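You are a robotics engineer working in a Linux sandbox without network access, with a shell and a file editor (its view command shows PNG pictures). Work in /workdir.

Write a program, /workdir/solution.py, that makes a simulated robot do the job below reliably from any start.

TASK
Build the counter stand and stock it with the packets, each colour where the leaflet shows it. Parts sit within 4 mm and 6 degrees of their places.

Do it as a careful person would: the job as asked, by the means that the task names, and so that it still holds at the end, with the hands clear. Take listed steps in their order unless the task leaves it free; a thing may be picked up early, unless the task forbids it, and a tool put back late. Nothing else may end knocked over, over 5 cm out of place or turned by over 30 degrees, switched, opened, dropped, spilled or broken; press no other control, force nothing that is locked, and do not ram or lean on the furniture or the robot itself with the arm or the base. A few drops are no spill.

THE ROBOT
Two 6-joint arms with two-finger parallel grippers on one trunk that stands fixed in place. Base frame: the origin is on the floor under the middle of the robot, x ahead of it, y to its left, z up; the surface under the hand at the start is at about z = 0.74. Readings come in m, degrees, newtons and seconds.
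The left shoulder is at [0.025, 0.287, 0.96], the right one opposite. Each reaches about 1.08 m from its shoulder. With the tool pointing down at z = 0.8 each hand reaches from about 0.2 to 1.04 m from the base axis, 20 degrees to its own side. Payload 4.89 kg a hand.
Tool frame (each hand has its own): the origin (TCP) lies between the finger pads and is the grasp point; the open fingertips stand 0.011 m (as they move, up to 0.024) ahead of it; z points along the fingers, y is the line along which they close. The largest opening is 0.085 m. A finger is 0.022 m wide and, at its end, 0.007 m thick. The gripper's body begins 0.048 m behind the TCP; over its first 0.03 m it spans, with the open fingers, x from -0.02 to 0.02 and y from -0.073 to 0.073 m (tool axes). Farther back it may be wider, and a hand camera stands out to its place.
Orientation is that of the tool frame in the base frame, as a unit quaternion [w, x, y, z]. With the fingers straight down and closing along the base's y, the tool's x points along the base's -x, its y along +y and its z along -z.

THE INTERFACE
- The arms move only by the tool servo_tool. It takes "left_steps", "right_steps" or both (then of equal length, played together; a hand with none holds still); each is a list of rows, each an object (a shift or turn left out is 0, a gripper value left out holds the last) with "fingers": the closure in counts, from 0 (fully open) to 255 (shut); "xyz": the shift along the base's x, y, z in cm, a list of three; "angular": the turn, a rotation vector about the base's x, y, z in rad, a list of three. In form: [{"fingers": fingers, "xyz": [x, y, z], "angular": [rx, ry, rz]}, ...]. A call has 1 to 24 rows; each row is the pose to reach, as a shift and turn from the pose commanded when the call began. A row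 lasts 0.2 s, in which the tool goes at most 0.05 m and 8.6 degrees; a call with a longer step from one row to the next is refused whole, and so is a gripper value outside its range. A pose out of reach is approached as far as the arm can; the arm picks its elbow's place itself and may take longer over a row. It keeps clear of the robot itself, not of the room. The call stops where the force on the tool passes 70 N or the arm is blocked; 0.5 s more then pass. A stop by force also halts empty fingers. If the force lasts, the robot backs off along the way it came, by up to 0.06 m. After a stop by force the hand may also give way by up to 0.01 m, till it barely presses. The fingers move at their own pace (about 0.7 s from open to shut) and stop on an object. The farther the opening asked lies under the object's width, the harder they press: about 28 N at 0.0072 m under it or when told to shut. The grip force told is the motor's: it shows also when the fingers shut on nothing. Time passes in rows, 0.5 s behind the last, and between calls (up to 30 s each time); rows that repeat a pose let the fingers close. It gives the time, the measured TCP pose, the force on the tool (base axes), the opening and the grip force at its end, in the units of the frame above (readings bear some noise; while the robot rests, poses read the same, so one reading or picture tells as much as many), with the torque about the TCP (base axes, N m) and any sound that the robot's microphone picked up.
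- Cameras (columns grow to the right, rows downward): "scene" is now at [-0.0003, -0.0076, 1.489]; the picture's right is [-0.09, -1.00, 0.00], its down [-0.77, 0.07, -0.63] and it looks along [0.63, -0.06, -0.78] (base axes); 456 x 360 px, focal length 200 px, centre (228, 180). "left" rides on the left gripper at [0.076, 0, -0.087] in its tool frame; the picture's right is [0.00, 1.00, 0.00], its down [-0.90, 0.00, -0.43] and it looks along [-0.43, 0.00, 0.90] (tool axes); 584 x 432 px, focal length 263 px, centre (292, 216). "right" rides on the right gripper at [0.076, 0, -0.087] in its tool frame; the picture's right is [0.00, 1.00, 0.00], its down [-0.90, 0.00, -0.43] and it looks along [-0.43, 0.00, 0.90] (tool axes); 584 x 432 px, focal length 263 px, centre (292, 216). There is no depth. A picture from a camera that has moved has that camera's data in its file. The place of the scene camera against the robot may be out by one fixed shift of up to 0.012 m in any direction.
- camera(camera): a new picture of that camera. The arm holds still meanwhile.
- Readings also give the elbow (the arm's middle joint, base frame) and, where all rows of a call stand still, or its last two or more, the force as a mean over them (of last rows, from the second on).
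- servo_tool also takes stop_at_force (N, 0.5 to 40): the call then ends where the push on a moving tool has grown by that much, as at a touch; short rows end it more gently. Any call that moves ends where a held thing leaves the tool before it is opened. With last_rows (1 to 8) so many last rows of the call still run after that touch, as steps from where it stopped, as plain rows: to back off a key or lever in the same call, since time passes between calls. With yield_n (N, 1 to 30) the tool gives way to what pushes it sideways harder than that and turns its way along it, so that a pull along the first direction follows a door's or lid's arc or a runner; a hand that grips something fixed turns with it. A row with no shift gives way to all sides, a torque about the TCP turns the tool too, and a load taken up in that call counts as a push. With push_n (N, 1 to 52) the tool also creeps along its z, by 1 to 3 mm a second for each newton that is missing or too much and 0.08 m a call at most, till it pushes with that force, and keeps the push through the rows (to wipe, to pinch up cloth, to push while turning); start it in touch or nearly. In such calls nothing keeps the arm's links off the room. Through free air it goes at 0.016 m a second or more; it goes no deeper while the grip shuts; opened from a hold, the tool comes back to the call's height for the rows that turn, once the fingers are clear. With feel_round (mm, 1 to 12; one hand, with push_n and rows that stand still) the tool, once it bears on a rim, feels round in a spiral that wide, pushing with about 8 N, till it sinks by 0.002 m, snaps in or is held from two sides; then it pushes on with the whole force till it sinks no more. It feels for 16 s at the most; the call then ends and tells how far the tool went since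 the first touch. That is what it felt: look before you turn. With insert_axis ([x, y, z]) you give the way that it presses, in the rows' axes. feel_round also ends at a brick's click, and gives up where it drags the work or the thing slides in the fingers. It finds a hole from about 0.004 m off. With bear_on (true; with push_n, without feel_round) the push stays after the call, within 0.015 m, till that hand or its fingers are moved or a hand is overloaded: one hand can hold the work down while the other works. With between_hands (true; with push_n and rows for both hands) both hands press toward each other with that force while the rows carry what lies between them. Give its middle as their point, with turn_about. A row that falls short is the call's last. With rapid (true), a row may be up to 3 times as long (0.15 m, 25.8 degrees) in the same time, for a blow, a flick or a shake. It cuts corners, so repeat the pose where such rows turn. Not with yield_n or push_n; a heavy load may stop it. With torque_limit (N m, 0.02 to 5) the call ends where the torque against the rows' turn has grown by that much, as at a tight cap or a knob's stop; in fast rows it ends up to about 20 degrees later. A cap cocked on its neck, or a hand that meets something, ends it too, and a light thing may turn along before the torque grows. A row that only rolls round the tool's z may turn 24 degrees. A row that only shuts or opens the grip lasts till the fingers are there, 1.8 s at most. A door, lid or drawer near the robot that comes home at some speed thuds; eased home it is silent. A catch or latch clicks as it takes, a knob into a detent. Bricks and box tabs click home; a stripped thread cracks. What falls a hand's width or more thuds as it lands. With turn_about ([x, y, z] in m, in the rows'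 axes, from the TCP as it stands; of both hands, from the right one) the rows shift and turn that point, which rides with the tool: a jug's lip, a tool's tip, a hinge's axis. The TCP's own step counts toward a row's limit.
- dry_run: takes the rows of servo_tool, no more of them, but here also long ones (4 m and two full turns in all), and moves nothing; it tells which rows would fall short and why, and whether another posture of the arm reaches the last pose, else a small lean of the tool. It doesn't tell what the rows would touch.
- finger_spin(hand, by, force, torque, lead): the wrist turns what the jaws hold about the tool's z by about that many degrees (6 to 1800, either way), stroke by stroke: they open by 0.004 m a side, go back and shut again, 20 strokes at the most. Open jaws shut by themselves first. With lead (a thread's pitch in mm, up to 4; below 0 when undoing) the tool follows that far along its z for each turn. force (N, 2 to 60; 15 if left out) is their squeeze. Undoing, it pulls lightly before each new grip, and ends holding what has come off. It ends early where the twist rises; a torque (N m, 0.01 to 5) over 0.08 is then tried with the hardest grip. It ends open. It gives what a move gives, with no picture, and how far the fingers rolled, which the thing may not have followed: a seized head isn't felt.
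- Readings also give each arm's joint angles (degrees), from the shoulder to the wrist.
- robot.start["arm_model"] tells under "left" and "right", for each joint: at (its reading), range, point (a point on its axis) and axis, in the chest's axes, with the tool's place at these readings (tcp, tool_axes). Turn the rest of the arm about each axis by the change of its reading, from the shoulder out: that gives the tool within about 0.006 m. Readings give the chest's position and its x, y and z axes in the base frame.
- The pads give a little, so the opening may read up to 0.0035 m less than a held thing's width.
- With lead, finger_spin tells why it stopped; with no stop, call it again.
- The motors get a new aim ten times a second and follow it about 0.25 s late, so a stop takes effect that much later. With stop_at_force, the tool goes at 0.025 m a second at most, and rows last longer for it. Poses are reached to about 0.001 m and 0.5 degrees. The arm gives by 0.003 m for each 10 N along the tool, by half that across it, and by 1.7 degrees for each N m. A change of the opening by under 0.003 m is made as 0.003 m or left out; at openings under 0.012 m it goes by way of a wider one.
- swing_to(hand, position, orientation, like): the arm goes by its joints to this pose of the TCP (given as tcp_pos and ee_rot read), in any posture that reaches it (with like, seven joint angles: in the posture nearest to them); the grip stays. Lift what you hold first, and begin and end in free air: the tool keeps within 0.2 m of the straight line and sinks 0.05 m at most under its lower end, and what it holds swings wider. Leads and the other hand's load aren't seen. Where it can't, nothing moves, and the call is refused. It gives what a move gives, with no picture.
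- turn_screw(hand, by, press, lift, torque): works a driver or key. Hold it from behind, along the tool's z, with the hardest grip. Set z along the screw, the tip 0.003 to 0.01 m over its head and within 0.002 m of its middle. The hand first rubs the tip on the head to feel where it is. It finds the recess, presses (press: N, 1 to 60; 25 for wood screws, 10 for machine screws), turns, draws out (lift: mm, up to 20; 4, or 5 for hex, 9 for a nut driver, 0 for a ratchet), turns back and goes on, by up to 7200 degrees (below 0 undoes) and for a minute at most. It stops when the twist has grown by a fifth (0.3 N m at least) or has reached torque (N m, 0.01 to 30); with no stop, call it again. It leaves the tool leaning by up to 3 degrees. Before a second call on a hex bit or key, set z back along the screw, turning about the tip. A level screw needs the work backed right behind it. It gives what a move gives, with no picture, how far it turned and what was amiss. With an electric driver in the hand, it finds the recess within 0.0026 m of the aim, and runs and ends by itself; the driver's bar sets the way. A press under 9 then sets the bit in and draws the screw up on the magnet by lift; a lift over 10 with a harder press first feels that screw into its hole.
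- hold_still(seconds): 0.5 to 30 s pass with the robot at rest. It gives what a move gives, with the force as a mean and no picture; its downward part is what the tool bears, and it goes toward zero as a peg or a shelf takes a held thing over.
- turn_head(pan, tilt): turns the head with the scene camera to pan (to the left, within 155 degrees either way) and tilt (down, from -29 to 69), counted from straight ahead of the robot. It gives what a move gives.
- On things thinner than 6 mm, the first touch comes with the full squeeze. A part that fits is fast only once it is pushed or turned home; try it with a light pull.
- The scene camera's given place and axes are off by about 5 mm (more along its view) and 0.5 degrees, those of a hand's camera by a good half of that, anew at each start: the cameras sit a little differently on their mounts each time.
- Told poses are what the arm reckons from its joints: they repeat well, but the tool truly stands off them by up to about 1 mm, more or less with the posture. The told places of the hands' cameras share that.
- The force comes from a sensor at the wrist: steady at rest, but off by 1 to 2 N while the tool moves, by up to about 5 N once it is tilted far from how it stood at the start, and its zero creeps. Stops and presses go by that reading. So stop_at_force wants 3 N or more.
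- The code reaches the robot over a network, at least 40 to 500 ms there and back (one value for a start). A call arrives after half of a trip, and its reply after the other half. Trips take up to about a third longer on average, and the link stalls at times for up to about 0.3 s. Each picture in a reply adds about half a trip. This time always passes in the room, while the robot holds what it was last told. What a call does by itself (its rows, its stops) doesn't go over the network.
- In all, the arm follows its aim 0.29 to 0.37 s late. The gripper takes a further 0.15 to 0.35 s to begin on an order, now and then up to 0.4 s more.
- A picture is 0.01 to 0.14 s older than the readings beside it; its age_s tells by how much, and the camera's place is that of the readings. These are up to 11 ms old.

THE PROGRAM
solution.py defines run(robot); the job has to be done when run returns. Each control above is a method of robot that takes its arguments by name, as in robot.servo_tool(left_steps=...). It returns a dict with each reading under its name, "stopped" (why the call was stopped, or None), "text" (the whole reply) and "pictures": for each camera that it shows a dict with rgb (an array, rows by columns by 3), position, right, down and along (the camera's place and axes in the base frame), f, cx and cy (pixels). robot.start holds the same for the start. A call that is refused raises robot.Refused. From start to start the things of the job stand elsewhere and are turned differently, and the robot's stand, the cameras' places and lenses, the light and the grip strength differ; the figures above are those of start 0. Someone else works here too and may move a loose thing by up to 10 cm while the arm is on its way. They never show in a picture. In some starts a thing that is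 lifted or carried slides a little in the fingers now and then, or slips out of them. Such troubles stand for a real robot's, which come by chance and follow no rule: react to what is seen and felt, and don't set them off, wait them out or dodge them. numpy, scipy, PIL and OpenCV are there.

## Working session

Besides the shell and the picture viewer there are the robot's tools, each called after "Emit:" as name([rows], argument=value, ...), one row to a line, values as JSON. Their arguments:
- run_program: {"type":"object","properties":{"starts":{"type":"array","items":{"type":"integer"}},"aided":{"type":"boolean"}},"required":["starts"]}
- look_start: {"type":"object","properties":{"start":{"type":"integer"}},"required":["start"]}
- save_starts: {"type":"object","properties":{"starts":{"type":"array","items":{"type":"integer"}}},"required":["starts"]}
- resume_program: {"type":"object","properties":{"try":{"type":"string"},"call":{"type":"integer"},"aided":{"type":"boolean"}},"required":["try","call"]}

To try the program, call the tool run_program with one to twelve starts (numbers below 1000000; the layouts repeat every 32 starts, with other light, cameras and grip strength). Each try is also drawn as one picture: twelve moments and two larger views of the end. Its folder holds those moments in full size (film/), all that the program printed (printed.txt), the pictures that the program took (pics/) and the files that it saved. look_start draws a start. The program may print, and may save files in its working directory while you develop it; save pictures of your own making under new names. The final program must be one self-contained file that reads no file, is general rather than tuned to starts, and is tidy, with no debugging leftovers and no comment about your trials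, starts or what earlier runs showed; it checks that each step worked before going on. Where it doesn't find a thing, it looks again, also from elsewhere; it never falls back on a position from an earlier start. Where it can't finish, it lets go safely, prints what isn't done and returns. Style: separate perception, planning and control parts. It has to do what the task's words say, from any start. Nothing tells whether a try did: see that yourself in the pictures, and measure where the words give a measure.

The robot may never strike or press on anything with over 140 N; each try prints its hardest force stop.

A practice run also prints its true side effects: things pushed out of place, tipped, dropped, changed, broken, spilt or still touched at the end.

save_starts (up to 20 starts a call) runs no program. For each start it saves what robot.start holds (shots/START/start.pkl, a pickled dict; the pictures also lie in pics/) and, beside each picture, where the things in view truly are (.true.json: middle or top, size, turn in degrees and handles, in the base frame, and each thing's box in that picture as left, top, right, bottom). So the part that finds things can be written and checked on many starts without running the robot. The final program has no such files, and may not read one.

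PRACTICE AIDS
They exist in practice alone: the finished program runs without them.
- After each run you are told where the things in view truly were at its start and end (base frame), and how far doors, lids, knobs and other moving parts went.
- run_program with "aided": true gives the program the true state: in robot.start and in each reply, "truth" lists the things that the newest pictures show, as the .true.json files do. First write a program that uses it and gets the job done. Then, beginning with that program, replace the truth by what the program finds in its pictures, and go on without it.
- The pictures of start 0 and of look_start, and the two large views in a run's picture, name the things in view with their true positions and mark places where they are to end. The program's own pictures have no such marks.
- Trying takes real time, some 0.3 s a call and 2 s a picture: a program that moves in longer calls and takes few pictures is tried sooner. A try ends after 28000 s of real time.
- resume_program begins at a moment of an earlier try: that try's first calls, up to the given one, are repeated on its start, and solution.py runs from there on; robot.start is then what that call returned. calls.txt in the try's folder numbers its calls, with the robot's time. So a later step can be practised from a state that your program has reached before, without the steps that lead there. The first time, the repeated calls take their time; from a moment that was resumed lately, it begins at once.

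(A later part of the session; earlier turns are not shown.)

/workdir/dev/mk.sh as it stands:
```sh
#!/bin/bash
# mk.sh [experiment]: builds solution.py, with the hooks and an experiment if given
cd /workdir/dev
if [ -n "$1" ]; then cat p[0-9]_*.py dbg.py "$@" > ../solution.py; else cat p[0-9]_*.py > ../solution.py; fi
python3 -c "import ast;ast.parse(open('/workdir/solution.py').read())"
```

```bash
cd /workdir/dev; cat e_post.py; cat e0.py; cat e_drop.py; cat p8_crew.py p7_hand.py
```

```text
import random as _random
_D=dict(armed=False,rng=None,todo=None)
_lu=Builder.line_up
def _lu2(self,target,depth):
    if _D['rng'] is None:
        r=_D['rng']=_random.Random(str(self.crew.robot.start['left_tcp_pos'])+str(self.crew.robot.start['pictures']['scene']['rgb'].sum()))
        _D['todo']={4,5}
    k=len(self.scene.mounted)
    if k in _D['todo']: _D['todo'].discard(k); _D['armed']=self.hand
    try: return _lu(self,target,depth)
    finally: _D['armed']=False
Builder.line_up=_lu2
def _servo(s,**kw):
    h=_D['armed']; key=h and h.name+'_steps'
    _calls[0]+=1
    if h and key in kw and len(kw[key])>7:
        _D['armed']=False; rows=kw[key]; k=_D['rng'].randrange(len(rows)//3,len(rows)-2)
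        rows=[dict(r,**({'fingers':counts_for(h.opening+.02)} if i>=k else {})) for i,r in enumerate(rows[:k+4])]
        s.r.servo_tool(**{key:rows}); _calls[0]+=1
        s.last=s.r.servo_tool(**{key:[{'fingers':255 if h.load.shape not in PACKETS else 99}]}); s.last['stopped']='dropped on purpose'
        log('DROP',h.load.shape.name)
    else: s.last=s.r.servo_tool(**kw)
    _rd['t']=s.last['t']
    return s.last
_Robot.servo_tool=_servo
def _enough(self): raise Setback('enough')
Survey.read_leaflet=_enough


import random as _random
_D=dict(armed=False,rng=None,todo=None)
_PARTS,_PACKS=2,2
_lu=Builder.line_up
def _lu2(self,target,depth):
    if _D['rng'] is None:
        r=_D['rng']=_random.Random(str(self.crew.robot.start['left_tcp_pos'])+str(self.crew.robot.start['pictures']['scene']['rgb'].sum()))
        _D['todo']=set(r.sample(range(7),_PARTS))|set(r.sample(range(7,16),_PACKS))
    k=len(self.scene.mounted)
    if k in _D['todo']: _D['todo'].discard(k); _D['armed']=self.hand
    try: return _lu(self,target,depth)
    finally: _D['armed']=False
Builder.line_up=_lu2
def _servo(s,**kw):
    h=_D['armed']; key=h and h.name+'_steps'
    _calls[0]+=1
    if h and key in kw and len(kw[key])>7:
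        _D['armed']=False; rows=kw[key]; k=_D['rng'].randrange(0,len(rows)-2)
        rows=[dict(r,**({'fingers':counts_for(h.opening+.02)} if i>=k else {})) for i,r in enumerate(rows[:k+4])]
        s.r.servo_tool(**{key:rows}); _calls[0]+=1
        s.last=s.r.servo_tool(**{key:[{'fingers':255 if h.load.shape not in PACKETS else 99}]}); s.last['stopped']='dropped on purpose'
        log('DROP',h.load.shape.name)
    else: s.last=s.r.servo_tool(**kw)
    _rd['t']=s.last['t']
    return s.last
_Robot.servo_tool=_servo


# =====================================================================================
# Control, second part: both hands among the things on the table.
# =====================================================================================

OPEN = 0.085


class Scene:
    """What is known of the things on the table."""

    def __init__(self):
        self.corner = self.base = self.leaflet = self.packet_tray = None
        self.fixtures, self.cloths, self.loose, self.mounted = [], [], [], {}

    @property
    def area(self):
        return np.array([self.corner + 0.03, self.corner + TABLE_SIZE - 0.03])

    @property
    def holders(self):
        return [body for body in self.fixtures if body.shape in HOLDERS.values()]

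    def things(self, *but):
        return [body for body in (self.base, *self.mounted.values(), *self.loose)
                if body is not None and not body.lost and body not in but]

    def bodies(self, *but):
        return self.things(*but) + self.fixtures

    def stand(self):
        """The base and what is mounted on it, with how far each may be from where it was last seen."""
        play = {SIDE: sigmas(0.3, 0.3, 0.2, 0.7, 0.1, 0.2), SHELF: sigmas(0.4, 0.4, 0.3, 0.1, 0.2, 0.2),
                POST: sigmas(0.3, 0.3, 0.3, 0.7, 0.7), HEADER: sigmas(1, 1, 0.3, 0.1, 0.7, 0.4)}
        return {self.base: sigmas(2, 2, 1, 0.15, 0.15, 0.5)} | {
            body: play.get(body.shape, sigmas(0.5, 0.5, 0.5)) for body in self.mounted.values()}

    def mount(self, place, body, pose):
        self.loose.remove(body)
        self.mounted[place], body.parent, body.pose = body, self.base, pose

    def unmount(self, place):
        body = self.mounted.pop(place)
        body.free()
        self.loose.append(body)
        return body

    def target(self, place, seat):
        """Where on the base the part is to sit, given how the parts that carry it truly stand."""
        if not place.supports:
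            return seat
        pins = [np.array([place.pose[0, 3], support.pose[1, 3], place.pose[2, 3] + place.depth])
                for support in place.supports]
        poses = [self.mounted[support].pose for support in place.supports]
        right, left = (apply(pose @ inverse(support.seat_like(pose)), pin)
                       for support, pose, pin in zip(place.supports, poses, pins))
        offset = (right + left - sum(pins)) / 2
        return moved(seat, *offset[:2]) @ turn("z", np.degrees(np.arctan2(right[0] - left[0], left[1] - right[1])))

    def sits(self, place):
        """Whether the last fit showed the thing in its place."""
        body = self.mounted[place]
        return place.holds(body.pose) and body.matched > 0.5

    def astray(self, place):
        """Whether the last fit showed that the thing is no longer in its place."""
        body = self.mounted[place]
        if any(place in other.supports for other in self.mounted):
            return False
        return body.seen > 60 and (body.matched < 0.25 or body.matched > 0.6 and not place.holds(body.pose))

    def on_stand(self, body):
        """Whether a loose body lies over the base."""
        skin = apply(inverse(self.base.pose) @ body.pose, body.shape.skin)
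        return (np.abs(skin[:, :2]) < BASE.bounds[1, :2]).all(1).mean() > 0.2

    def settle(self, body):
        """Sets a body that lies about level on the table or in a tray exactly so; lifts any other clear of things."""
        up, middle, skin = body.pose[2, :3], body.shape.middle, body.shape.skin
        level = body.pose @ shift(*middle) @ twist(np.r_[0, 0, 0, np.cross(np.round(up), up)]) @ shift(*-middle)
        in_tray = any((np.abs(apply(inverse(tray.pose), body.centre)) < tray.shape.bounds[1])[:2].all()
                      for tray in self.fixtures if tray.shape in (PARTS_TRAY, PACKET_TRAY))
        rise = (TRAY_FLOOR if in_tray else TABLE) - apply(level, skin)[:, 2].min()
        if np.abs(up).max() > np.cos(np.radians(3)) and abs(rise) < 0.004:
            body.pose = moved(level, z=rise)
        else:
            space, poses = Space(self.bodies(body)), [moved(body.pose, z=z * MM) for z in range(10)]
            body.pose = next((pose for pose in poses if space.room_for(apply(pose, skin)) > -MM / 2), body.pose)

    def obstacles(self, body):
        """What stands on the table besides the body."""
        return Space([other for other in self.bodies(body) if other.shape is not ROOM], {})

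    def free_spots(self, body):
        """Three spots of table top for the body: the roomiest, and with room enough the nearest to the base's front."""
        others, front = self.obstacles(body), apply(self.base.pose, (-0.25, 0, 0))[:2]
        radius = np.linalg.norm(body.shape.bounds[1] - body.shape.middle) + 0.03

        def drawback(spot):
            room = min(others.room_for([[*spot, TABLE + 0.005]]), spot[0] - self.corner[0])
            return 10 * max(radius - room, 0) + np.linalg.norm(spot - front)

        taken = []
        for spot in sorted(lattice(self.corner + (0.1, 0.25), self.corner + TABLE_SIZE - 0.2, 0.02), key=drawback):
            if len(taken) < 3 and all(np.linalg.norm(spot - other) > 0.15 for other in taken):
                taken.append(spot)
        return taken

    def resting_places(self, body):
        """Poses in which the body could rest on free table top."""
        others = self.obstacles(body)
        poses = [upright(*spot, TABLE, yaw) @ rest
                 for spot, rest, yaw in product(self.free_spots(body), RESTS[body.shape], range(0, 360, 45))]
        return [pose for pose in poses if others.room_for(apply(pose, body.shape.skin)) > 0.02]


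class Crew:
    """Moves the hands without touching anything, and looks with them."""

    def __init__(self, robot, scene):
        self.robot, self.scene = robot, scene
        readings = dict(robot.start)
        self.hands = [Hand(robot, name, readings) for name in ("left", "right")]

    def other(self, hand):
        return self.hands[hand is self.hands[0]]

    def hand_of(self, arm):
        return next(hand for hand in self.hands if hand.arm is arm)

    def nearest(self, point):
        """The empty hand whose shoulder is nearest to the point."""
        return min((hand for hand in self.hands if hand.load is None),
                   key=lambda hand: np.linalg.norm(hand.arm.shoulder - point))

    @property
    def tools(self):
        return {hand.name: hand.pose for hand in self.hands}

    def space(self, hand, coming=()):
        """What the hand has to keep clear of: things, and the other arm as it is and in its coming poses."""
        other = self.other(hand)
        arm = [other.arm.spheres(pose, other.opening) for pose in (other.pose, *coming)]
        return Space(self.scene.bodies(hand.load), self.tools, arm)

    def try_travel(self, hand, goal, opening=None):
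        """Brings the hand to the goal, with this opening if one is given; tells whether it could."""
        mover, space = Mover(hand.arm, hand.opening if opening is None else opening, hand.load), self.space(hand)
        route = space.clearance(mover.spheres(goal)) > 0.002 and mover.route(space, hand.aim, goal)
        if not route:
            return False
        try:
            hand.go(*route, fingers=None if opening is None else counts_for(opening))
        except OutOfReach:
            return False
        return True

    def travel(self, hand, goal, opening=None):
        """Brings the hand to the goal, sending the other one aside if it is in the way."""
        if self.try_travel(hand, goal, opening):
            return
        self.park(self.other(hand))
        if not self.try_travel(hand, goal, opening):
            self.park(hand)
            if not self.try_travel(hand, goal, opening):
                raise Setback(f"no clear way for the {hand.name} hand")

    def park(self, hand):
        """Takes the hand out to its own side; with a load, no farther than the table goes."""
        right, left = self.scene.corner[1] + np.array([0.24, TABLE_SIZE[1] - 0.2])
        y = max(-0.52, right) if hand.side < 0 else 0.56 if hand.load is None else left
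        for x, z in ((0.44, 1.04), (0.5, 1.1)):
            if self.try_travel(hand, shift(x, y, z) @ DOWN):
                return

    def withdraw(self, hand):
        """Lifts the hand until it and its load are clear of things."""
        mover, space = Mover(hand.arm, hand.opening, hand.load), Space(self.scene.bodies(hand.load), self.tools)
        tools = [moved(hand.aim, z=z) for z in np.arange(0, 0.13, 0.01)]
        tools = tools[:1] + [tool for tool in tools[1:] if hand.arm.reaches(tool, 0.004)]
        goal = next((tool for tool in tools if space.clearance(mover.spheres(tool)) > 0.006), tools[-1])
        if goal is not tools[0]:
            hand.go(goal, pace=0.012)

    def look(self, hand):
        other = self.other(hand)
        picture = self.robot.camera(camera=hand.name)["pictures"][hand.name]
        return View(hand.camera, picture, self.tools, hand.opening, other.arm.spheres(other.pose, other.opening))

    def face(self, hand, points, distance, heading, slant, period=360, coming=(), earlier=()):
        """Brings the empty hand's camera to see the points about as wished, and not as the earlier views did.

        Tells whether it could.
        """
        def new(tool):
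            rays = unit(np.array([(tool @ MOUNT)[:3, 3], *(view.pose[:3, 3] for view in earlier)]) - points.mean(0))
            return (rays[1:] @ rays[0] < np.cos(np.radians(18))).all()

        options = viewpoints(Mover(hand.arm, OPEN), self.space(hand, coming), points, distance, heading, slant, period)
        return any(self.try_travel(hand, tool, OPEN) for tool in islice(filter(new, options), 5))

    def inspect(self, points, distance, wishes, hand=None):
        """Pictures of the points, one for each wished heading and slant, with the other hand aside."""
        hand, views = hand or self.nearest(points.mean(0)), []
        other = self.other(hand)
        if np.linalg.norm((other.pose[:3, 3] - points.mean(0))[:2]) < distance + 0.2:
            self.park(other)
        for heading, slant in wishes:
            if self.face(hand, points, distance, heading, slant, earlier=views):
                views.append(self.look(hand))
        return views


# =====================================================================================
# Control, first part: the hands.
# =====================================================================================

class Setback(Exception):
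    """A step did not work out."""


class OutOfReach(Setback):
    """An arm did not get to where it was sent."""


class Misjudged(Setback):
    """A grip has shown that a thing lies otherwise than it looked."""


def counts_for(opening):
    return int(np.clip(round(255 * (1 - opening / 0.085)), 0, 255))


class Hand:
    """One arm with its gripper and camera."""

    def __init__(self, robot, name, readings):
        self.robot, self.name, self.readings = robot, name, readings
        self.side = 1 if name == "left" else -1
        self.arm = Arm(readings["arm_model"][name], readings["chest position"])
        self.camera = Camera(name)
        self.aim = self.pose
        self.load, self.least_width = None, None

    @property
    def pose(self):
        w, x, y, z = self.readings[self.name + "_ee_rot"]
        pose = shift(*self.readings[self.name + "_tcp_pos"])
        pose[:3, :3] = Rotation.from_quat([x, y, z, w]).as_matrix()
        return pose

    @property
    def opening(self):
        return self.readings[self.name + "_width"]

    def play(self, poses, fingers=None, **options):
        """Runs one row for each pose; tells why the call stopped, or None."""
        rows = []
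        for pose in poses:
            spin = Rotation.from_matrix(pose[:3, :3] @ self.aim[:3, :3].T).as_rotvec()
            rows.append({"xyz": (100 * (pose[:3, 3] - self.aim[:3, 3])).tolist(), "angular": spin.tolist()})
            if fingers is not None:
                rows[-1]["fingers"] = fingers
        try:
            reply = self.robot.servo_tool(**{self.name + "_steps": rows}, **options)
        except self.robot.Refused as refusal:
            raise Setback(f"the {self.name} hand refused a move: {refusal}") from refusal
        self.readings.update(reply)
        distance, angle = gap(self.pose, poses[-1])
        short = "out of reach" in reply["text"] or distance > 0.02 or angle > 5
        self.aim = self.pose if reply["stopped"] or short or "push_n" in options else poses[-1]
        if self.load is not None and self.opening < self.least_width:
            body = self.give_up()
            body.lost = True
            raise Setback(f"the {body.shape.name} slipped out of the {self.name} hand")
        if short and not reply["stopped"] and distance > 0.003:
            raise OutOfReach(f"the {self.name} hand fell short by {distance / MM:.0f} mm")
        return reply["stopped"]

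    def take_up(self, body, least_width):
        """Counts the body as held for as long as the fingers stay that far apart."""
        body.pose, body.holder = inverse(self.aim) @ body.pose, self.name
        self.load, self.least_width = body, least_width

    def give_up(self):
        body, self.load = self.load, None
        body.free({self.name: self.pose})
        return body

    def way(self, targets, pace):
        """Row poses through the targets, easing out of and into each."""
        def shares(distance, angle):
            count = max(1, int(np.ceil(1.25 * max(distance / pace, angle / 8.0))))
            steps = np.arange(1, count + 1) / count
            return steps - 0.22 * np.sin(2 * np.pi * steps) / (2 * np.pi)

        starts = [self.aim] + list(targets[:-1])
        return [pose for start, end in zip(starts, targets) for pose in self.arm.line(start, end, shares)]

    def go(self, *targets, pace=0.045, fingers=None):
        """Moves through free air, and makes sure that the hand arrives."""
        poses = self.way(targets, pace) + [targets[-1]]
        for part in np.array_split(np.array(poses), int(np.ceil(len(poses) / 22))):
            stopped = self.play(part, fingers)
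            if stopped:
                raise Setback(f"the {self.name} hand {stopped}")
        distance, angle = gap(self.pose, targets[-1])
        if distance > 0.004 or angle > 2:
            self.aim = self.pose
            raise OutOfReach(f"the {self.name} hand fell short by {distance / MM:.0f} mm")
        self.aim = self.aim @ twist(0.4 * untwist(inverse(self.aim) @ self.pose))

    def feel_down(self, goal, heights, force, way=UP):
        """Lowers the tool through these heights over the goal; tells whether it met that force."""
        poses = np.array([moved(goal, *height * way) for height in heights])
        return any(self.play(part, stop_at_force=force) for part in np.array_split(poses, (len(poses) + 23) // 24))

    def set_opening(self, opening):
        self.play([self.aim], counts_for(opening))
```

```bash
cd /workdir/dev; sed -e "s/_D\['todo'\]={4,5}/_D['todo']={6}/" -e "s/randrange(len(rows)\/\/3,len(rows)-2)/randrange(0,len(rows)-2)/" e_post.py > e_head.py; diff e_post.py e_head.py; ./mk.sh e_head.py
```

```text
8c8
<         _D['todo']={4,5}
---
>         _D['todo']={6}
18c18
<         _D['armed']=False; rows=kw[key]; k=_D['rng'].randrange(len(rows)//3,len(rows)-2)
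---
>         _D['armed']=False; rows=kw[key]; k=_D['rng'].randrange(0,len(rows)-2)
```

Emit:
run_program(starts=[420,423,426,429,432,435,438,441], aided=true)

```text
start 420: the program ran to its end; ended at 519 s after 268 calls; force stops 0; side effects: none; picture: runs/036_start420/film.png
truly, at the start (base frame, m): stand base middle [0.616, -0.065, 0.761], turned -88.0 degrees; stepped side middle [0.572, 0.387, 0.791], turned -93.0 degrees; pocket shelf middle [0.627, 0.261, 0.751], turned -3.0 degrees; sign post middle [0.722, 0.381, 0.81], turned -93.0 degrees; stepped side middle [0.57, 0.347, 0.791], turned -93.0 degrees; pocket shelf middle [0.622, 0.158, 0.751], turned -3.0 degrees; sign post middle [0.72, 0.341, 0.81], turned -93.0 degrees; header sign middle [0.755, -0.365, 0.774], turned -90.0 degrees; shop packet middle [0.515, -0.449, 0.753], turned -95.0 degrees; shop packet middle [0.679, -0.279, 0.753], turned -90.0 degrees; shop packet middle [0.406, -0.286, 0.749], turned -21.0 degrees; shop packet middle [0.597, -0.449, 0.753], turned -95.0 degrees; shop packet middle [0.499, -0.351, 0.753], turned 58.0 degrees; shop packet middle [0.597, -0.364, 0.753], turned -85.0 degrees; shop packet middle [0.679, -0.449, 0.753], turned -95.0 degrees; shop packet middle [0.597, -0.279, 0.753], turned -90.0 degrees
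truly, at the end (base frame, m): stand base middle [0.615, -0.065, 0.761], turned -88.0 degrees; stepped side middle [0.634, 0.052, 0.79], turned -87.0 degrees; pocket shelf middle [0.678, -0.063, 0.831], turned -88.0 degrees; sign post middle [0.732, 0.025, 0.82], turned -110.0 degrees; stepped side middle [0.643, -0.182, 0.79], turned -88.0 degrees; pocket shelf middle [0.6, -0.067, 0.796], turned -88.0 degrees; sign post middle [0.739, -0.146, 0.82], turned -131.0 degrees; header sign middle [0.735, -0.06, 0.899], turned -88.0 degrees; shop packet middle [0.679, -0.279, 0.753], turned -90.0 degrees; shop packet middle [0.406, -0.286, 0.749], turned -21.0 degrees; shop packet middle [0.597, -0.449, 0.753], turned -95.0 degrees; shop packet middle [0.499, -0.351, 0.753], turned 58.0 degrees; shop packet middle [0.597, -0.364, 0.753], turned -85.0 degrees; shop packet middle [0.679, -0.449, 0.753], turned -95.0 degrees; shop packet middle [0.597, -0.279, 0.753], turned -90.0 degrees; shop packet middle [0.679, -0.364, 0.753], turned -85.0 degrees
421 header: the header slipped out of the right hand
518 Stopped: enough.
518 Not done: packets

start 423: the program ran to its end; ended at 591 s after 309 calls; force stops 0; side effects: none; picture: runs/036_start423/film.png
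truly, at the start (base frame, m): stand base middle [0.655, -0.065, 0.761], turned -90.0 degrees; stepped side middle [0.622, 0.393, 0.791], turned -91.0 degrees; pocket shelf middle [0.68, 0.268, 0.751], turned -1.0 degrees; sign post middle [0.772, 0.391, 0.81], turned -91.0 degrees; stepped side middle [0.621, 0.353, 0.791], turned -91.0 degrees; pocket shelf middle [0.678, 0.165, 0.751], turned -1.0 degrees; sign post middle [0.771, 0.351, 0.81], turned -91.0 degrees; header sign middle [0.805, -0.365, 0.774], turned -90.0 degrees; shop packet middle [0.424, -0.396, 0.749], turned -81.0 degrees; shop packet middle [0.729, -0.28, 0.753], turned -90.0 degrees; shop packet middle [0.431, -0.311, 0.749], turned -9.0 degrees; shop packet middle [0.647, -0.45, 0.753], turned -95.0 degrees; shop packet middle [0.555, -0.276, 0.753], turned -16.0 degrees; shop packet middle [0.647, -0.365, 0.753], turned -85.0 degrees; shop packet middle [0.729, -0.45, 0.753], turned -95.0 degrees; shop packet middle [0.647, -0.28, 0.753], turned -90.0 degrees
truly, at the end (base frame, m): stand base middle [0.655, -0.066, 0.761], turned -90.0 degrees; stepped side middle [0.678, 0.051, 0.79], turned -90.0 degrees; pocket shelf middle [0.717, -0.066, 0.831], turned -90.0 degrees; sign post middle [0.775, 0.019, 0.82], turned -91.0 degrees; stepped side middle [0.678, -0.183, 0.79], turned -90.0 degrees; pocket shelf middle [0.639, -0.066, 0.796], turned -90.0 degrees; sign post middle [0.775, -0.151, 0.82], turned -61.0 degrees; header sign middle [0.775, -0.066, 0.899], turned 89.0 degrees; shop packet middle [0.424, -0.396, 0.749], turned -81.0 degrees; shop packet middle [0.729, -0.28, 0.753], turned -90.0 degrees; shop packet middle [0.431, -0.311, 0.749], turned -9.0 degrees; shop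 packet middle [0.647, -0.45, 0.753], turned -95.0 degrees; shop packet middle [0.555, -0.276, 0.753], turned -16.0 degrees; shop packet middle [0.647, -0.365, 0.753], turned -85.0 degrees; shop packet middle [0.729, -0.45, 0.753], turned -95.0 degrees; shop packet middle [0.647, -0.28, 0.753], turned -90.0 degrees
380 header: the header slipped out of the right hand
590 Stopped: enough.
590 Not done: packets

start 426: the program ran to its end; ended at 1090 s after 565 calls; force stops 0; side effects: gift napkin was pushed out of place; picture: runs/036_start426/film.png
truly, at the start (base frame, m): stand base middle [0.605, -0.065, 0.761], turned -90.0 degrees; stepped side middle [0.589, 0.391, 0.791], turned -90.0 degrees; pocket shelf middle [0.649, 0.267, 0.751], turned 0.0 degrees; sign post middle [0.739, 0.391, 0.81], turned -90.0 degrees; stepped side middle [0.589, 0.351, 0.791], turned -90.0 degrees; pocket shelf middle [0.649, 0.164, 0.751], turned 0.0 degrees; sign post middle [0.739, 0.351, 0.81], turned -90.0 degrees; header sign middle [0.755, -0.365, 0.774], turned -90.0 degrees; shop packet middle [0.414, -0.424, 0.749], turned -34.0 degrees; shop packet middle [0.677, -0.266, 0.753], turned 175.0 degrees; shop packet middle [0.515, -0.365, 0.753], turned -85.0 degrees; shop packet middle [0.597, -0.45, 0.753], turned -95.0 degrees; shop packet middle [0.403, -0.313, 0.749], turned 119.0 degrees; shop packet middle [0.597, -0.365, 0.753], turned -85.0 degrees; shop packet middle [0.679, -0.45, 0.753], turned -95.0 degrees; shop packet middle [0.597, -0.28, 0.753], turned -90.0 degrees
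truly, at the end (base frame, m): stand base middle [0.603, -0.065, 0.761], turned -91.0 degrees; stepped side middle [0.628, 0.051, 0.79], turned -91.0 degrees; pocket shelf middle [0.666, -0.067, 0.831], turned -91.0 degrees; sign post middle [0.724, 0.018, 0.82], turned -92.0 degrees; stepped side middle [0.625, -0.183, 0.79], turned -91.0 degrees; pocket shelf middle [0.588, -0.066, 0.796], turned 89.0 degrees; sign post middle [0.722, -0.151, 0.82], turned -61.0 degrees; header sign middle [0.722, -0.066, 0.899], turned -91.0 degrees; shop packet middle [0.414, -0.424, 0.749], turned -34.0 degrees; shop packet middle [0.677, -0.266, 0.753], turned 175.0 degrees; shop packet middle [0.515, -0.365, 0.753], turned -85.0 degrees; shop packet middle [0.597, -0.45, 0.753], turned -95.0 degrees; shop packet middle [0.403, -0.313, 0.749], turned 119.0 degrees; shop packet middle [0.597, -0.365, 0.753], turned -85.0 degrees; shop packet middle [0.679, -0.45, 0.753], turned -95.0 degrees; shop packet middle [0.597, -0.28, 0.753], turned -90.0 degrees
362 header: the header slipped out of the right hand
580 header: no grip brings the header to its place
732 header: no grip brings the header to its place
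1090 Stopped: enough.
1090 Not done: packets

start 429: the program ran to its end; ended at 676 s after 294 calls; force stops 0; side effects: none; picture: runs/036_start429/film.png
truly, at the start (base frame, m): stand base middle [0.662, -0.12, 0.761], turned -92.0 degrees; stepped side middle [0.61, 0.337, 0.791], turned -90.0 degrees; pocket shelf middle [0.67, 0.213, 0.751], turned 0.0 degrees; sign post middle [0.76, 0.337, 0.81], turned -90.0 degrees; stepped side middle [0.61, 0.297, 0.791], turned -90.0 degrees; pocket shelf middle [0.67, 0.11, 0.751], turned 0.0 degrees; sign post middle [0.76, 0.297, 0.81], turned -90.0 degrees; header sign middle [0.805, -0.415, 0.774], turned -90.0 degrees; shop packet middle [0.439, -0.333, 0.749], turned -64.0 degrees; shop packet middle [0.729, -0.316, 0.753], turned 114.0 degrees; shop packet middle [0.479, -0.526, 0.749], turned -4.0 degrees; shop packet middle [0.647, -0.499, 0.753], turned -95.0 degrees; shop packet middle [0.565, -0.329, 0.753], turned -90.0 degrees; shop packet middle [0.647, -0.414, 0.753], turned -85.0 degrees; shop packet middle [0.729, -0.499, 0.753], turned -95.0 degrees; shop packet middle [0.647, -0.329, 0.753], turned -90.0 degrees
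truly, at the end (base frame, m): stand base middle [0.662, -0.12, 0.761], turned -92.0 degrees; stepped side middle [0.69, -0.004, 0.79], turned -92.0 degrees; pocket shelf middle [0.725, -0.122, 0.831], turned -92.0 degrees; sign post middle [0.786, -0.039, 0.82], turned -92.0 degrees; stepped side middle [0.682, -0.238, 0.79], turned -92.0 degrees; pocket shelf middle [0.646, -0.119, 0.796], turned 88.0 degrees; sign post middle [0.78, -0.209, 0.82], turned -151.0 degrees; header sign middle [0.783, -0.124, 0.899], turned -92.0 degrees; shop packet middle [0.439, -0.333, 0.749], turned -64.0 degrees; shop packet middle [0.703, -0.319, 0.755], turned 109.0 degrees; shop packet middle [0.479, -0.526, 0.749], turned -4.0 degrees; shop packet middle [0.643, -0.499, 0.753], turned -93.0 degrees; shop packet middle [0.565, -0.329, 0.753], turned -90.0 degrees; shop packet middle [0.64, -0.414, 0.753], turned -84.0 degrees; shop packet middle [0.682, -0.514, 0.76], turned -44.0 degrees; shop packet middle [0.646, -0.329, 0.753], turned -87.0 degrees
486 header: the header slipped out of the right hand
675 Stopped: enough.
675 Not done: packets

start 432: the program ran to its end; ended at 504 s after 264 calls; force stops 0; side effects: none; picture: runs/036_start432/film.png
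truly, at the start (base frame, m): stand base middle [0.605, -0.155, 0.761], turned -90.0 degrees; stepped side middle [0.568, 0.288, 0.791], turned -90.0 degrees; pocket shelf middle [0.627, 0.163, 0.751], turned 0.0 degrees; sign post middle [0.718, 0.287, 0.81], turned -90.0 degrees; stepped side middle [0.568, 0.248, 0.791], turned -90.0 degrees; pocket shelf middle [0.626, 0.06, 0.751], turned 0.0 degrees; sign post middle [0.718, 0.247, 0.81], turned -90.0 degrees; header sign middle [0.755, -0.465, 0.774], turned -90.0 degrees; shop packet middle [0.429, -0.459, 0.75], turned -72.0 degrees; shop packet middle [0.679, -0.38, 0.753], turned -90.0 degrees; shop packet middle [0.321, -0.54, 0.749], turned -136.0 degrees; shop packet middle [0.597, -0.55, 0.753], turned -95.0 degrees; shop packet middle [0.515, -0.411, 0.753], turned 101.0 degrees; shop packet middle [0.597, -0.465, 0.753], turned -85.0 degrees; shop packet middle [0.679, -0.55, 0.753], turned -95.0 degrees; shop packet middle [0.597, -0.38, 0.753], turned -90.0 degrees
truly, at the end (base frame, m): stand base middle [0.605, -0.155, 0.761], turned -90.0 degrees; stepped side middle [0.628, -0.037, 0.79], turned -90.0 degrees; pocket shelf middle [0.668, -0.154, 0.831], turned -90.0 degrees; sign post middle [0.725, -0.069, 0.82], turned -90.0 degrees; stepped side middle [0.629, -0.271, 0.79], turned -90.0 degrees; pocket shelf middle [0.589, -0.155, 0.796], turned -90.0 degrees; sign post middle [0.726, -0.239, 0.82], turned -120.0 degrees; header sign middle [0.725, -0.153, 0.899], turned -90.0 degrees; shop packet middle [0.429, -0.46, 0.75], turned -72.0 degrees; shop packet middle [0.679, -0.38, 0.753], turned -90.0 degrees; shop packet middle [0.321, -0.54, 0.749], turned -136.0 degrees; shop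 packet middle [0.597, -0.55, 0.753], turned -95.0 degrees; shop packet middle [0.515, -0.411, 0.753], turned 101.0 degrees; shop packet middle [0.597, -0.465, 0.753], turned -85.0 degrees; shop packet middle [0.679, -0.55, 0.753], turned -95.0 degrees; shop packet middle [0.597, -0.38, 0.753], turned -90.0 degrees
407 header: the header slipped out of the right hand
504 Stopped: enough.
504 Not done: packets

start 435: the program ran to its end; ended at 2419 s after 1014 calls; force stops 0; side effects: none; picture: runs/036_start435/film.png
truly, at the start (base frame, m): stand base middle [0.667, -0.068, 0.761], turned -92.0 degrees; stepped side middle [0.606, 0.384, 0.791], turned -88.0 degrees; pocket shelf middle [0.67, 0.262, 0.751], turned 2.0 degrees; sign post middle [0.755, 0.389, 0.81], turned -88.0 degrees; stepped side middle [0.607, 0.344, 0.791], turned -88.0 degrees; pocket shelf middle [0.674, 0.159, 0.751], turned 2.0 degrees; sign post middle [0.757, 0.349, 0.81], turned -88.0 degrees; header sign middle [0.805, -0.365, 0.774], turned -90.0 degrees; shop packet middle [0.565, -0.45, 0.753], turned -95.0 degrees; shop packet middle [0.729, -0.28, 0.753], turned -90.0 degrees; shop packet middle [0.422, -0.357, 0.749], turned -112.0 degrees; shop packet middle [0.647, -0.45, 0.753], turned -95.0 degrees; shop packet middle [0.565, -0.28, 0.753], turned -90.0 degrees; shop packet middle [0.647, -0.365, 0.753], turned -85.0 degrees; shop packet middle [0.729, -0.45, 0.753], turned -95.0 degrees; shop packet middle [0.647, -0.28, 0.753], turned -90.0 degrees
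truly, at the end (base frame, m): stand base middle [0.667, -0.069, 0.761], turned -92.0 degrees; stepped side middle [0.694, 0.047, 0.79], turned -92.0 degrees; pocket shelf middle [0.729, -0.072, 0.831], turned -92.0 degrees; sign post middle [0.79, 0.012, 0.82], turned -86.0 degrees; stepped side middle [0.686, -0.187, 0.79], turned -92.0 degrees; pocket shelf middle [0.651, -0.069, 0.796], turned -92.0 degrees; sign post middle [0.783, -0.158, 0.82], turned -60.0 degrees; header sign middle [0.842, -0.254, 0.771], turned -91.0 degrees; shop packet middle [0.564, -0.45, 0.753], turned -95.0 degrees; shop packet middle [0.726, -0.279, 0.753], turned -90.0 degrees; shop packet middle [0.422, -0.357, 0.749], turned -112.0 degrees; shop packet middle [0.646, -0.449, 0.753], turned -95.0 degrees; shop packet middle [0.562, -0.28, 0.753], turned -90.0 degrees; shop packet middle [0.645, -0.364, 0.753], turned -85.0 degrees; shop packet middle [0.728, -0.449, 0.753], turned -95.0 degrees; shop packet middle [0.644, -0.279, 0.753], turned -90.0 degrees
449 header: the header slipped out of the right hand
684 header: no grip brings the header to its place
889 header: no grip brings the header to its place
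2418 Not done: header, packets

start 438: the program ran to its end; ended at 720 s after 330 calls; force stops 0; side effects: none; picture: runs/036_start438/film.png
truly, at the start (base frame, m): stand base middle [0.615, -0.067, 0.761], turned -87.0 degrees; stepped side middle [0.57, 0.393, 0.791], turned -90.0 degrees; pocket shelf middle [0.631, 0.27, 0.751], turned 0.0 degrees; sign post middle [0.72, 0.394, 0.81], turned -90.0 degrees; stepped side middle [0.57, 0.353, 0.791], turned -90.0 degrees; pocket shelf middle [0.631, 0.167, 0.751], turned 0.0 degrees; sign post middle [0.72, 0.354, 0.81], turned -90.0 degrees; header sign middle [0.743, -0.365, 0.774], turned -88.0 degrees; shop packet middle [0.506, -0.459, 0.753], turned -93.0 degrees; shop packet middle [0.677, -0.283, 0.753], turned -107.0 degrees; shop packet middle [0.503, -0.374, 0.753], turned -83.0 degrees; shop packet middle [0.588, -0.456, 0.753], turned -93.0 degrees; shop packet middle [0.423, -0.433, 0.749], turned -4.0 degrees; shop packet middle [0.585, -0.371, 0.753], turned -83.0 degrees; shop packet middle [0.67, -0.453, 0.753], turned -93.0 degrees; shop packet middle [0.581, -0.286, 0.753], turned -88.0 degrees
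truly, at the end (base frame, m): stand base middle [0.615, -0.067, 0.761], turned -87.0 degrees; stepped side middle [0.631, 0.051, 0.79], turned -87.0 degrees; pocket shelf middle [0.676, -0.064, 0.831], turned -87.0 degrees; sign post middle [0.73, 0.025, 0.82], turned -86.0 degrees; stepped side middle [0.644, -0.183, 0.79], turned -87.0 degrees; pocket shelf middle [0.599, -0.068, 0.796], turned -87.0 degrees; sign post middle [0.74, -0.145, 0.82], turned -110.0 degrees; header sign middle [0.735, -0.06, 0.899], turned -86.0 degrees; shop packet middle [0.506, -0.459, 0.753], turned -93.0 degrees; shop packet middle [0.677, -0.283, 0.753], turned -107.0 degrees; shop packet middle [0.503, -0.374, 0.753], turned -83.0 degrees; shop packet middle [0.588, -0.456, 0.753], turned -93.0 degrees; shop packet middle [0.423, -0.433, 0.749], turned -4.0 degrees; shop packet middle [0.585, -0.371, 0.753], turned -83.0 degrees; shop packet middle [0.67, -0.453, 0.753], turned -93.0 degrees; shop packet middle [0.581, -0.286, 0.753], turned -88.0 degrees
272 upper shelf: the shelf slipped out of the left hand
531 header: the header slipped out of the right hand
719 Stopped: enough.
719 Not done: packets

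start 441: the program ran to its end; ended at 604 s after 306 calls; force stops 0; side effects: none; picture: runs/036_start441/film.png
truly, at the start (base frame, m): stand base middle [0.655, -0.115, 0.761], turned -90.0 degrees; stepped side middle [0.622, 0.346, 0.791], turned -96.0 degrees; pocket shelf middle [0.669, 0.216, 0.751], turned -6.0 degrees; sign post middle [0.771, 0.33, 0.81], turned -96.0 degrees; stepped side middle [0.618, 0.306, 0.791], turned -96.0 degrees; pocket shelf middle [0.658, 0.114, 0.751], turned -6.0 degrees; sign post middle [0.767, 0.29, 0.81], turned -96.0 degrees; header sign middle [0.805, -0.415, 0.774], turned -90.0 degrees; shop packet middle [0.453, -0.343, 0.749], turned 177.0 degrees; shop packet middle [0.868, -0.196, 0.749], turned -178.0 degrees; shop packet middle [0.565, -0.415, 0.753], turned -85.0 degrees; shop packet middle [0.647, -0.5, 0.753], turned -95.0 degrees; shop packet middle [0.565, -0.33, 0.753], turned -90.0 degrees; shop packet middle [0.647, -0.415, 0.753], turned -85.0 degrees; shop packet middle [0.729, -0.5, 0.753], turned -95.0 degrees; shop packet middle [0.647, -0.33, 0.753], turned -90.0 degrees
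truly, at the end (base frame, m): stand base middle [0.655, -0.115, 0.761], turned -90.0 degrees; stepped side middle [0.678, -0.232, 0.79], turned -90.0 degrees; pocket shelf middle [0.718, -0.115, 0.831], turned -90.0 degrees; sign post middle [0.775, -0.03, 0.82], turned -110.0 degrees; stepped side middle [0.678, 0.002, 0.79], turned -90.0 degrees; pocket shelf middle [0.64, -0.115, 0.796], turned -90.0 degrees; sign post middle [0.775, -0.2, 0.82], turned -129.0 degrees; header sign middle [0.774, -0.115, 0.899], turned -90.0 degrees; shop packet middle [0.453, -0.343, 0.749], turned 177.0 degrees; shop packet middle [0.846, -0.195, 0.749], turned -170.0 degrees; shop packet middle [0.565, -0.415, 0.753], turned -85.0 degrees; shop packet middle [0.647, -0.5, 0.753], turned -95.0 degrees; shop packet middle [0.565, -0.33, 0.753], turned -90.0 degrees; shop packet middle [0.647, -0.415, 0.753], turned -85.0 degrees; shop packet middle [0.729, -0.5, 0.753], turned -95.0 degrees; shop packet middle [0.647, -0.33, 0.753], turned -90.0 degrees
431 header: the header slipped out of the right hand
603 Stopped: enough.
603 Not done: packets
```

```bash
cd /workdir; n=$(grep -n "DROP" runs/036_start435/log.txt | head -1 | cut -d: -f1); tail -n +$n runs/036_start435/log.txt | grep -v "view [0-9]\|  [LR] [0-9]* f \| side  \| shelf  \| post  \| base  " | cut -c1-200 | head -150
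```

```text
 443.1 #211 DROP header
 448.9 #211   !! line_up Setback('the header slipped out of the right hand')
 448.9 #211   !! fill Setback('the header slipped out of the right hand')
 448.9 #211 PRINT header: the header slipped out of the right hand
 448.9 #211 RECOVER
 448.9 #211 PARK left
 450.2 #212 WITHDRAW right
 450.2 #212 SEEK header
 463.8 #220 IDENTIFY header  
 463.8 #220    find header [75, 76, 77, 78] 0.7s [('(828.5 -263.3 757.8 yaw -0.6 lean 11.3)', np.float64(0.54))] guesses [0.9, 0.85, 0.81, 0.8, 0.8, 0.75, 0.74, 0.73, 0.68, 0.66]
 463.8 #220    tumbled [75, 76, 77, 78] 2.4s header (818.5 -263.2 756.0 yaw -0.6 lean 47.6) seen 287 m 0.99
 463.8 #220 EXAMINE header
 479.0 #226    wide [79, 80, 81] 0.0s header  (818.6 -262.6 756.2 yaw -0.6 lean 47.9) by [ 4.32  0.48 -3.84  0.18  0.3   0.01] seen 239 m 0.92
 479.0 #226    fit [79, 80, 81] 0.0s
 479.0 #226        header  (862.9 -263.8 796.2 yaw 178.7 lean 48.0) by [ 0.03 -0.24  0.32  0.17 -0.03  0.56] seen 241 m 0.93
 479.0 #226    fit [79, 80, 81] 0.0s
 479.0 #226        header  (815.6 -261.2 759.4 yaw -0.7 lean 48.1) by [ 0.08  1.35 -4.13 -0.03  0.18 -0.07] seen 272 m 0.71
 479.0 #226 REVIEW
 479.0 #226 CHECK_STAND
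 479.0 #226 PARK right
 491.3 #231 PARK left
 503.2 #236    fit [82, 83, 84, 85] 0.6s
 503.2 #236    STAND right side 266/0.91 [1.3, 0.0, 0.1, 0.5, -0.7, 0.1]; left side 285/0.92 [0.0, 0.4, 0.2, 1.1, -0.2, 0.3]; lower shelf 2179/0.95 [-0.5, 1.0, 0.3, 0.0, 0.3, 0.1]; upper shelf 2316/0.
 503.2 #236 FILL header
 503.2 #236 GRIP_SERVES header
 503.2 #236 FETCH header
 503.2 #236 EXAMINE header
 512.6 #242    wide [86, 87, 88] 0.0s header  (818.4 -262.5 756.2 yaw -0.7 lean 47.9) by [ 4.24 -1.25 -0.02  0.08 -0.23  0.08] seen 238 m 0.92
 512.6 #242    fit [86, 87, 88] 0.0s
 512.6 #242        header  (862.7 -263.6 796.3 yaw 178.6 lean 47.9) by [ 0.04 -0.28  0.27  0.18 -0.05  0.67] seen 243 m 0.92
 512.6 #242    fit [86, 87, 88] 0.0s
 512.6 #242        header  (815.4 -261.5 759.4 yaw -0.6 lean 48.1) by [ 0.11  0.85 -4.07 -0.11  0.18  0.01] seen 271 m 0.68
 512.6 #242 RELAY header header
 512.6 #242 DRAG 
 518.0 #244    fit [89] 0.0s
 518.0 #244        header  (816.9 -260.1 760.7 yaw -0.5 lean 48.1) by [ 0.    1.48  1.95 -0.16  0.01  0.01] seen 75 m 0.75
 534.7 #250 EXAMINE header
 544.0 #256    wide [90, 91, 92] 1.9s header  (818.6 -258.6 750.2 yaw -1.9 lean 49.2) by [  8.97 -17.19  -3.48  -1.03   1.1   -1.78] seen 256 m 0.62
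 544.0 #256    fit [90, 91, 92] 0.0s
 544.0 #256        header  (865.8 -259.8 788.6 yaw 177.8 lean 50.4) by [ 1.89  0.87 -0.89  0.02 -1.2   0.27] seen 246 m 0.72
 544.0 #256    fit [90, 91, 92] 0.0s
 544.0 #256        header  (818.4 -259.9 750.1 yaw -2.0 lean 49.2) by [ 0.01 -1.29 -0.12 -0.    0.06 -0.07] seen 254 m 0.71
 544.0 #256 RELAY header header
 544.0 #256 DRAG 
 557.6 #258    fit [93] 0.0s
 557.6 #258        header  (820.1 -259.9 751.6 yaw -2.0 lean 49.2) by [ 0.    0.04  2.21  0.01  0.01 -0.  ] seen 75 m 0.57
 574.6 #264 EXAMINE header
 582.7 #270    wide [94, 95, 96] 1.6s header  (819.7 -257.7 751.2 yaw -2.3 lean 51.7) by [  0.57 -17.76   1.75  -0.35   2.43  -0.45] seen 312 m 0.71
 582.7 #270    fit [94, 95, 96] 0.0s
 582.7 #270        header  (867.3 -258.8 788.3 yaw 177.7 lean 52.6) by [ 0.46  1.12 -0.38 -0.03 -0.96  0.04] seen 310 m 0.74
 582.7 #270    fit [94, 95, 96] 0.0s
 582.7 #270        header  (819.7 -258.9 751.3 yaw -2.3 lean 51.7) by [-0.   -1.25  0.06  0.01  0.06  0.03] seen 310 m 0.76
 582.7 #270 RELAY header header
 582.7 #270 DRAG 
 596.4 #272    fit [97] 0.0s
 596.4 #272        header  (819.9 -258.4 751.4 yaw -2.2 lean 51.7) by [-0.    0.52  0.21 -0.07  0.01  0.01] seen 75 m 0.63
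 613.0 #278 EXAMINE header
 621.2 #284    wide [98, 99, 100] 1.6s header  (817.6 -257.1 752.4 yaw -2.4 lean 55.7) by [ -1.41 -18.18  -0.99  -0.4    3.93  -0.23] seen 265 m 0.75
 621.2 #284    fit [98, 99, 100] 0.0s
 621.2 #284        header  (868.2 -257.5 786.1 yaw 178.0 lean 57.7) by [ 0.74  0.66 -0.79  0.   -2.06 -0.45] seen 250 m 0.82
 621.2 #284    fit [98, 99, 100] 0.0s
 621.2 #284        header  (817.7 -257.5 752.4 yaw -2.3 lean 55.7) by [-0.   -0.47  0.09 -0.02  0.06  0.05] seen 266 m 0.75
 621.2 #284 RELAY header header
 621.2 #284 DRAG 
 634.9 #286    fit [101] 0.0s
 634.9 #286        header  (818.7 -257.2 753.1 yaw -2.3 lean 55.7) by [-0.03  0.35  1.19 -0.19  0.01 -0.02] seen 101 m 0.62
 651.4 #292 EXAMINE header
 660.0 #298    wide [102, 103, 104] 1.6s header  (817.6 -256.3 757.0 yaw -2.3 lean 59.4) by [ -3.   -18.9    2.44  -0.35   3.67  -0.05] seen 280 m 0.76
 660.0 #298    fit [102, 103, 104] 0.0s
 660.0 #298        header  (870.8 -256.6 785.8 yaw 178.4 lean 62.1) by [ 2.32  0.68 -0.42  0.14 -2.71 -0.84] seen 264 m 0.90
 660.0 #298    fit [102, 103, 104] 0.0s
 660.0 #298        header  (816.2 -256.4 756.2 yaw -2.3 lean 59.6) by [ 0.02 -0.12 -1.63  0.14  0.16  0.06] seen 255 m 0.72
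 660.0 #298 RELAY header header
 660.0 #298 DRAG 
 667.6 #300    fit [105] 0.0s
 667.6 #300        header  (816.7 -256.2 756.4 yaw -2.2 lean 59.6) by [ 0.02  0.22  0.55 -0.15  0.05  0.  ] seen 98 m 0.74
 684.4 #306   !! fetch Setback('no grip brings the header to its place')
 684.4 #306   !! fill Setback('no grip brings the header to its place')
 684.4 #306 PRINT header: no grip brings the header to its place
 684.4 #306 RECOVER
 684.4 #306 PARK left
 685.8 #307 WITHDRAW right
 685.8 #307 FILL header
 685.8 #307 GRIP_SERVES header
 685.8 #307 FETCH header
 685.8 #307 EXAMINE header
 694.4 #313    wide [106, 107, 108] 1.7s header  (815.3 -256.3 757.6 yaw -2.0 lean 64.3) by [ 7.98 -7.32 15.79  0.15  4.78  0.48] seen 254 m 0.97
 694.4 #313    fit [106, 107, 108] 0.0s
 694.4 #313        header  (871.1 -256.3 783.5 yaw 177.9 lean 65.9) by [ 0.76 -0.1  -1.53 -0.05 -1.58  0.01] seen 243 m 0.91
 694.4 #313    fit [106, 107, 108] 0.0s
 694.4 #313        header  (816.5 -256.4 758.2 yaw -2.0 lean 64.4) by [-0.   -0.06  1.38  0.02  0.07  0.03] seen 246 m 0.87
 694.4 #313 RELAY header header
 694.4 #313 DRAG 
 702.2 #315    fit [109] 0.0s
 702.2 #315        header  (816.0 -256.6 757.9 yaw -2.0 lean 64.5) by [ 0.   -0.23 -0.58 -0.17  0.07 -0.06] seen 85 m 0.89
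 718.1 #321 EXAMINE header
 725.9 #327    wide [110, 111, 112] 1.8s header  (814.9 -256.4 758.4 yaw -2.2 lean 66.5) by [ 7.73  0.27 16.67  0.12  2.07 -0.05] seen 244 m 0.94
 725.9 #327    fit [110, 111, 112] 0.0s
 725.9 #327        header  (872.3 -256.7 782.9 yaw 177.7 lean 67.3) by [ 0.39 -0.05 -2.39  0.   -0.81  0.08] seen 250 m 0.90
 725.9 #327    fit [110, 111, 112] 0.0s
 725.9 #327        header  (817.2 -256.4 759.4 yaw -2.2 lean 66.5) by [-0.01 -0.02  2.51 -0.05  0.03 -0.03] seen 246 m 0.92
 725.9 #327 RELAY header header
 725.9 #327 DRAG 
 735.1 #329    fit [113] 0.0s
 735.1 #329        header  (815.3 -256.3 758.6 yaw -2.3 lean 66.6) by [-0.    0.13 -2.04  0.05  0.07 -0.04] seen 81 m 1.00
 751.1 #335 EXAMINE header
 761.3 #341    wide [114, 115, 116] 1.7s header  (815.1 -237.8 759.6 yaw -2.6 lean 67.9) by [10.62 -9.21 24.1  -0.41  1.38 -0.63] seen 218 m 0.48
 761.3 #341 SEEK header
 779.4 #349 IDENTIFY header  
 779.4 #349    find header [117, 118, 119, 120] 0.8s [('(816.9 -255.4 770.5 yaw -0.3 lean 31.1)', np.float64(0.7)), ('(835.2 -247.5 790.3 yaw 175.1 lean 20.6)', np.float64(0.6)), ('(828.3 -246.8 751.3
 779.4 #349    tumbled [117, 118, 119, 120] 0.2s header (817.2 -255.4 768.4 yaw -0.1 lean 37.2) seen 269 m 0.83
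 779.4 #349    tumbled [117, 118, 119, 120] 2.5s header (869.5 -257.5 780.7 yaw 178.0 lean 67.6) seen 297 m 0.99
 779.4 #349    tumbled [117, 118, 119, 120] 2.5s header (814.0 -257.4 757.9 yaw 178.0 lean 67.7) seen 297 m 0.99
 779.4 #349 EXAMINE header
 796.0 #355    wide [121, 122, 123] 0.0s header  (870.2 -256.0 781.8 yaw 177.6 lean 67.8) by [-0.74 -1.46 -1.04 -0.12 -0.2   0.49] seen 189 m 1.00
 796.0 #355    fit [121, 122, 123] 0.0s
 796.0 #355        header  (814.6 -256.0 759.1 yaw -2.5 lean 67.8) by [-0.05  0.04  0.02  0.    0.06 -0.06] seen 180 m 1.00
 796.0 #355    fit [121, 122, 123] 0.0s
 796.0 #355        header  (814.6 -256.0 759.1 yaw -2.5 lean 67.8) by [ 0. -0. -0. -0.  0.  0.] seen 179 m 1.00
 796.0 #355 RELAY header header
 796.0 #355 DRAG 
 802.4 #357    fit [124] 0.0s
 802.4 #357        header  (814.8 -255.9 759.2 yaw -2.5 lean 67.9) by [ 0.01  0.09  0.21 -0.04  0.05 -0.01] seen 80 m 1.00
 818.6 #363 EXAMINE header
 826.3 #369    wide [125, 126, 127] 1.9s header  (814.4 -255.6 758.7 yaw -2.8 lean 67.4) by [ 7.87  0.75 18.15  0.37 -0.4  -0.05] seen 257 m 0.93
 826.3 #369    fit [125, 126, 127] 0.1s
 826.3 #369        header  (872.3 -256.0 782.3 yaw 177.5 lean 67.7) by [ 0.41  0.03 -2.53 -0.24 -0.31 -0.12] seen 248 m 0.89
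 826.3 #369    fit [125, 126, 127] 0.0s
 826.3 #369        header  (817.0 -255.8 759.8 yaw -2.6 lean 67.5) by [-0.01 -0.2   2.8  -0.28  0.03 -0.01] seen 250 m 0.88
 826.3 #369 RELAY header header
 826.3 #369 DRAG 
 835.7 #371    fit [128] 0.0s
 835.7 #371        header  (815.1 -255.5 759.0 yaw -2.6 lean 67.5) by [-0.    0.27 -2.05  0.05  0.04  0.03] seen 81 m 1.00
 851.9 #377 EXAMINE header
 862.3 #383    wide [129, 130, 131] 1.9s header  (815.5 -254.2 760.6 yaw -3.4 lean 69.3) by [ 10.7  -26.18  25.07  -0.37   1.81  -0.95] seen 198 m 0.90
 862.3 #383    fit [129, 130, 131] 0.0s
 862.3 #383        header  (872.6 -254.1 780.7 yaw 176.5 lean 69.0) by [ 1.34  0.09 -0.52  0.06  0.3   0.08] seen 192 m 0.93
 862.3 #383    fit [129, 130, 131] 0.0s
 862.3 #383        header  (815.5 -254.5 760.6 yaw -3.3 lean 69.3) by [ 0.01 -0.31  0.03 -0.02  0.02  0.01] seen 198 m 0.89
 862.3 #383 RELAY header header
 862.3 #383 DRAG 
 872.5 #385    fit [132] 0.0s
 872.5 #385        header  (814.5 -254.3 760.2 yaw -3.4 lean 69.3) by [ 0.02  0.17 -1.04  0.19 -0.03  0.04] seen 82 m 1.00
 889.0 #391   !! fetch Setback('no grip brings the header to its place')
 889.0 #391   !! fill Setback('no grip brings the header to its place')
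 889.0 #391 PRINT header: no grip brings the header to its place
 889.0 #391 RECOVER
 889.0 #391 PARK left
 890.3 #392 WITHDRAW right
 890.3 #392 REVIEW
```

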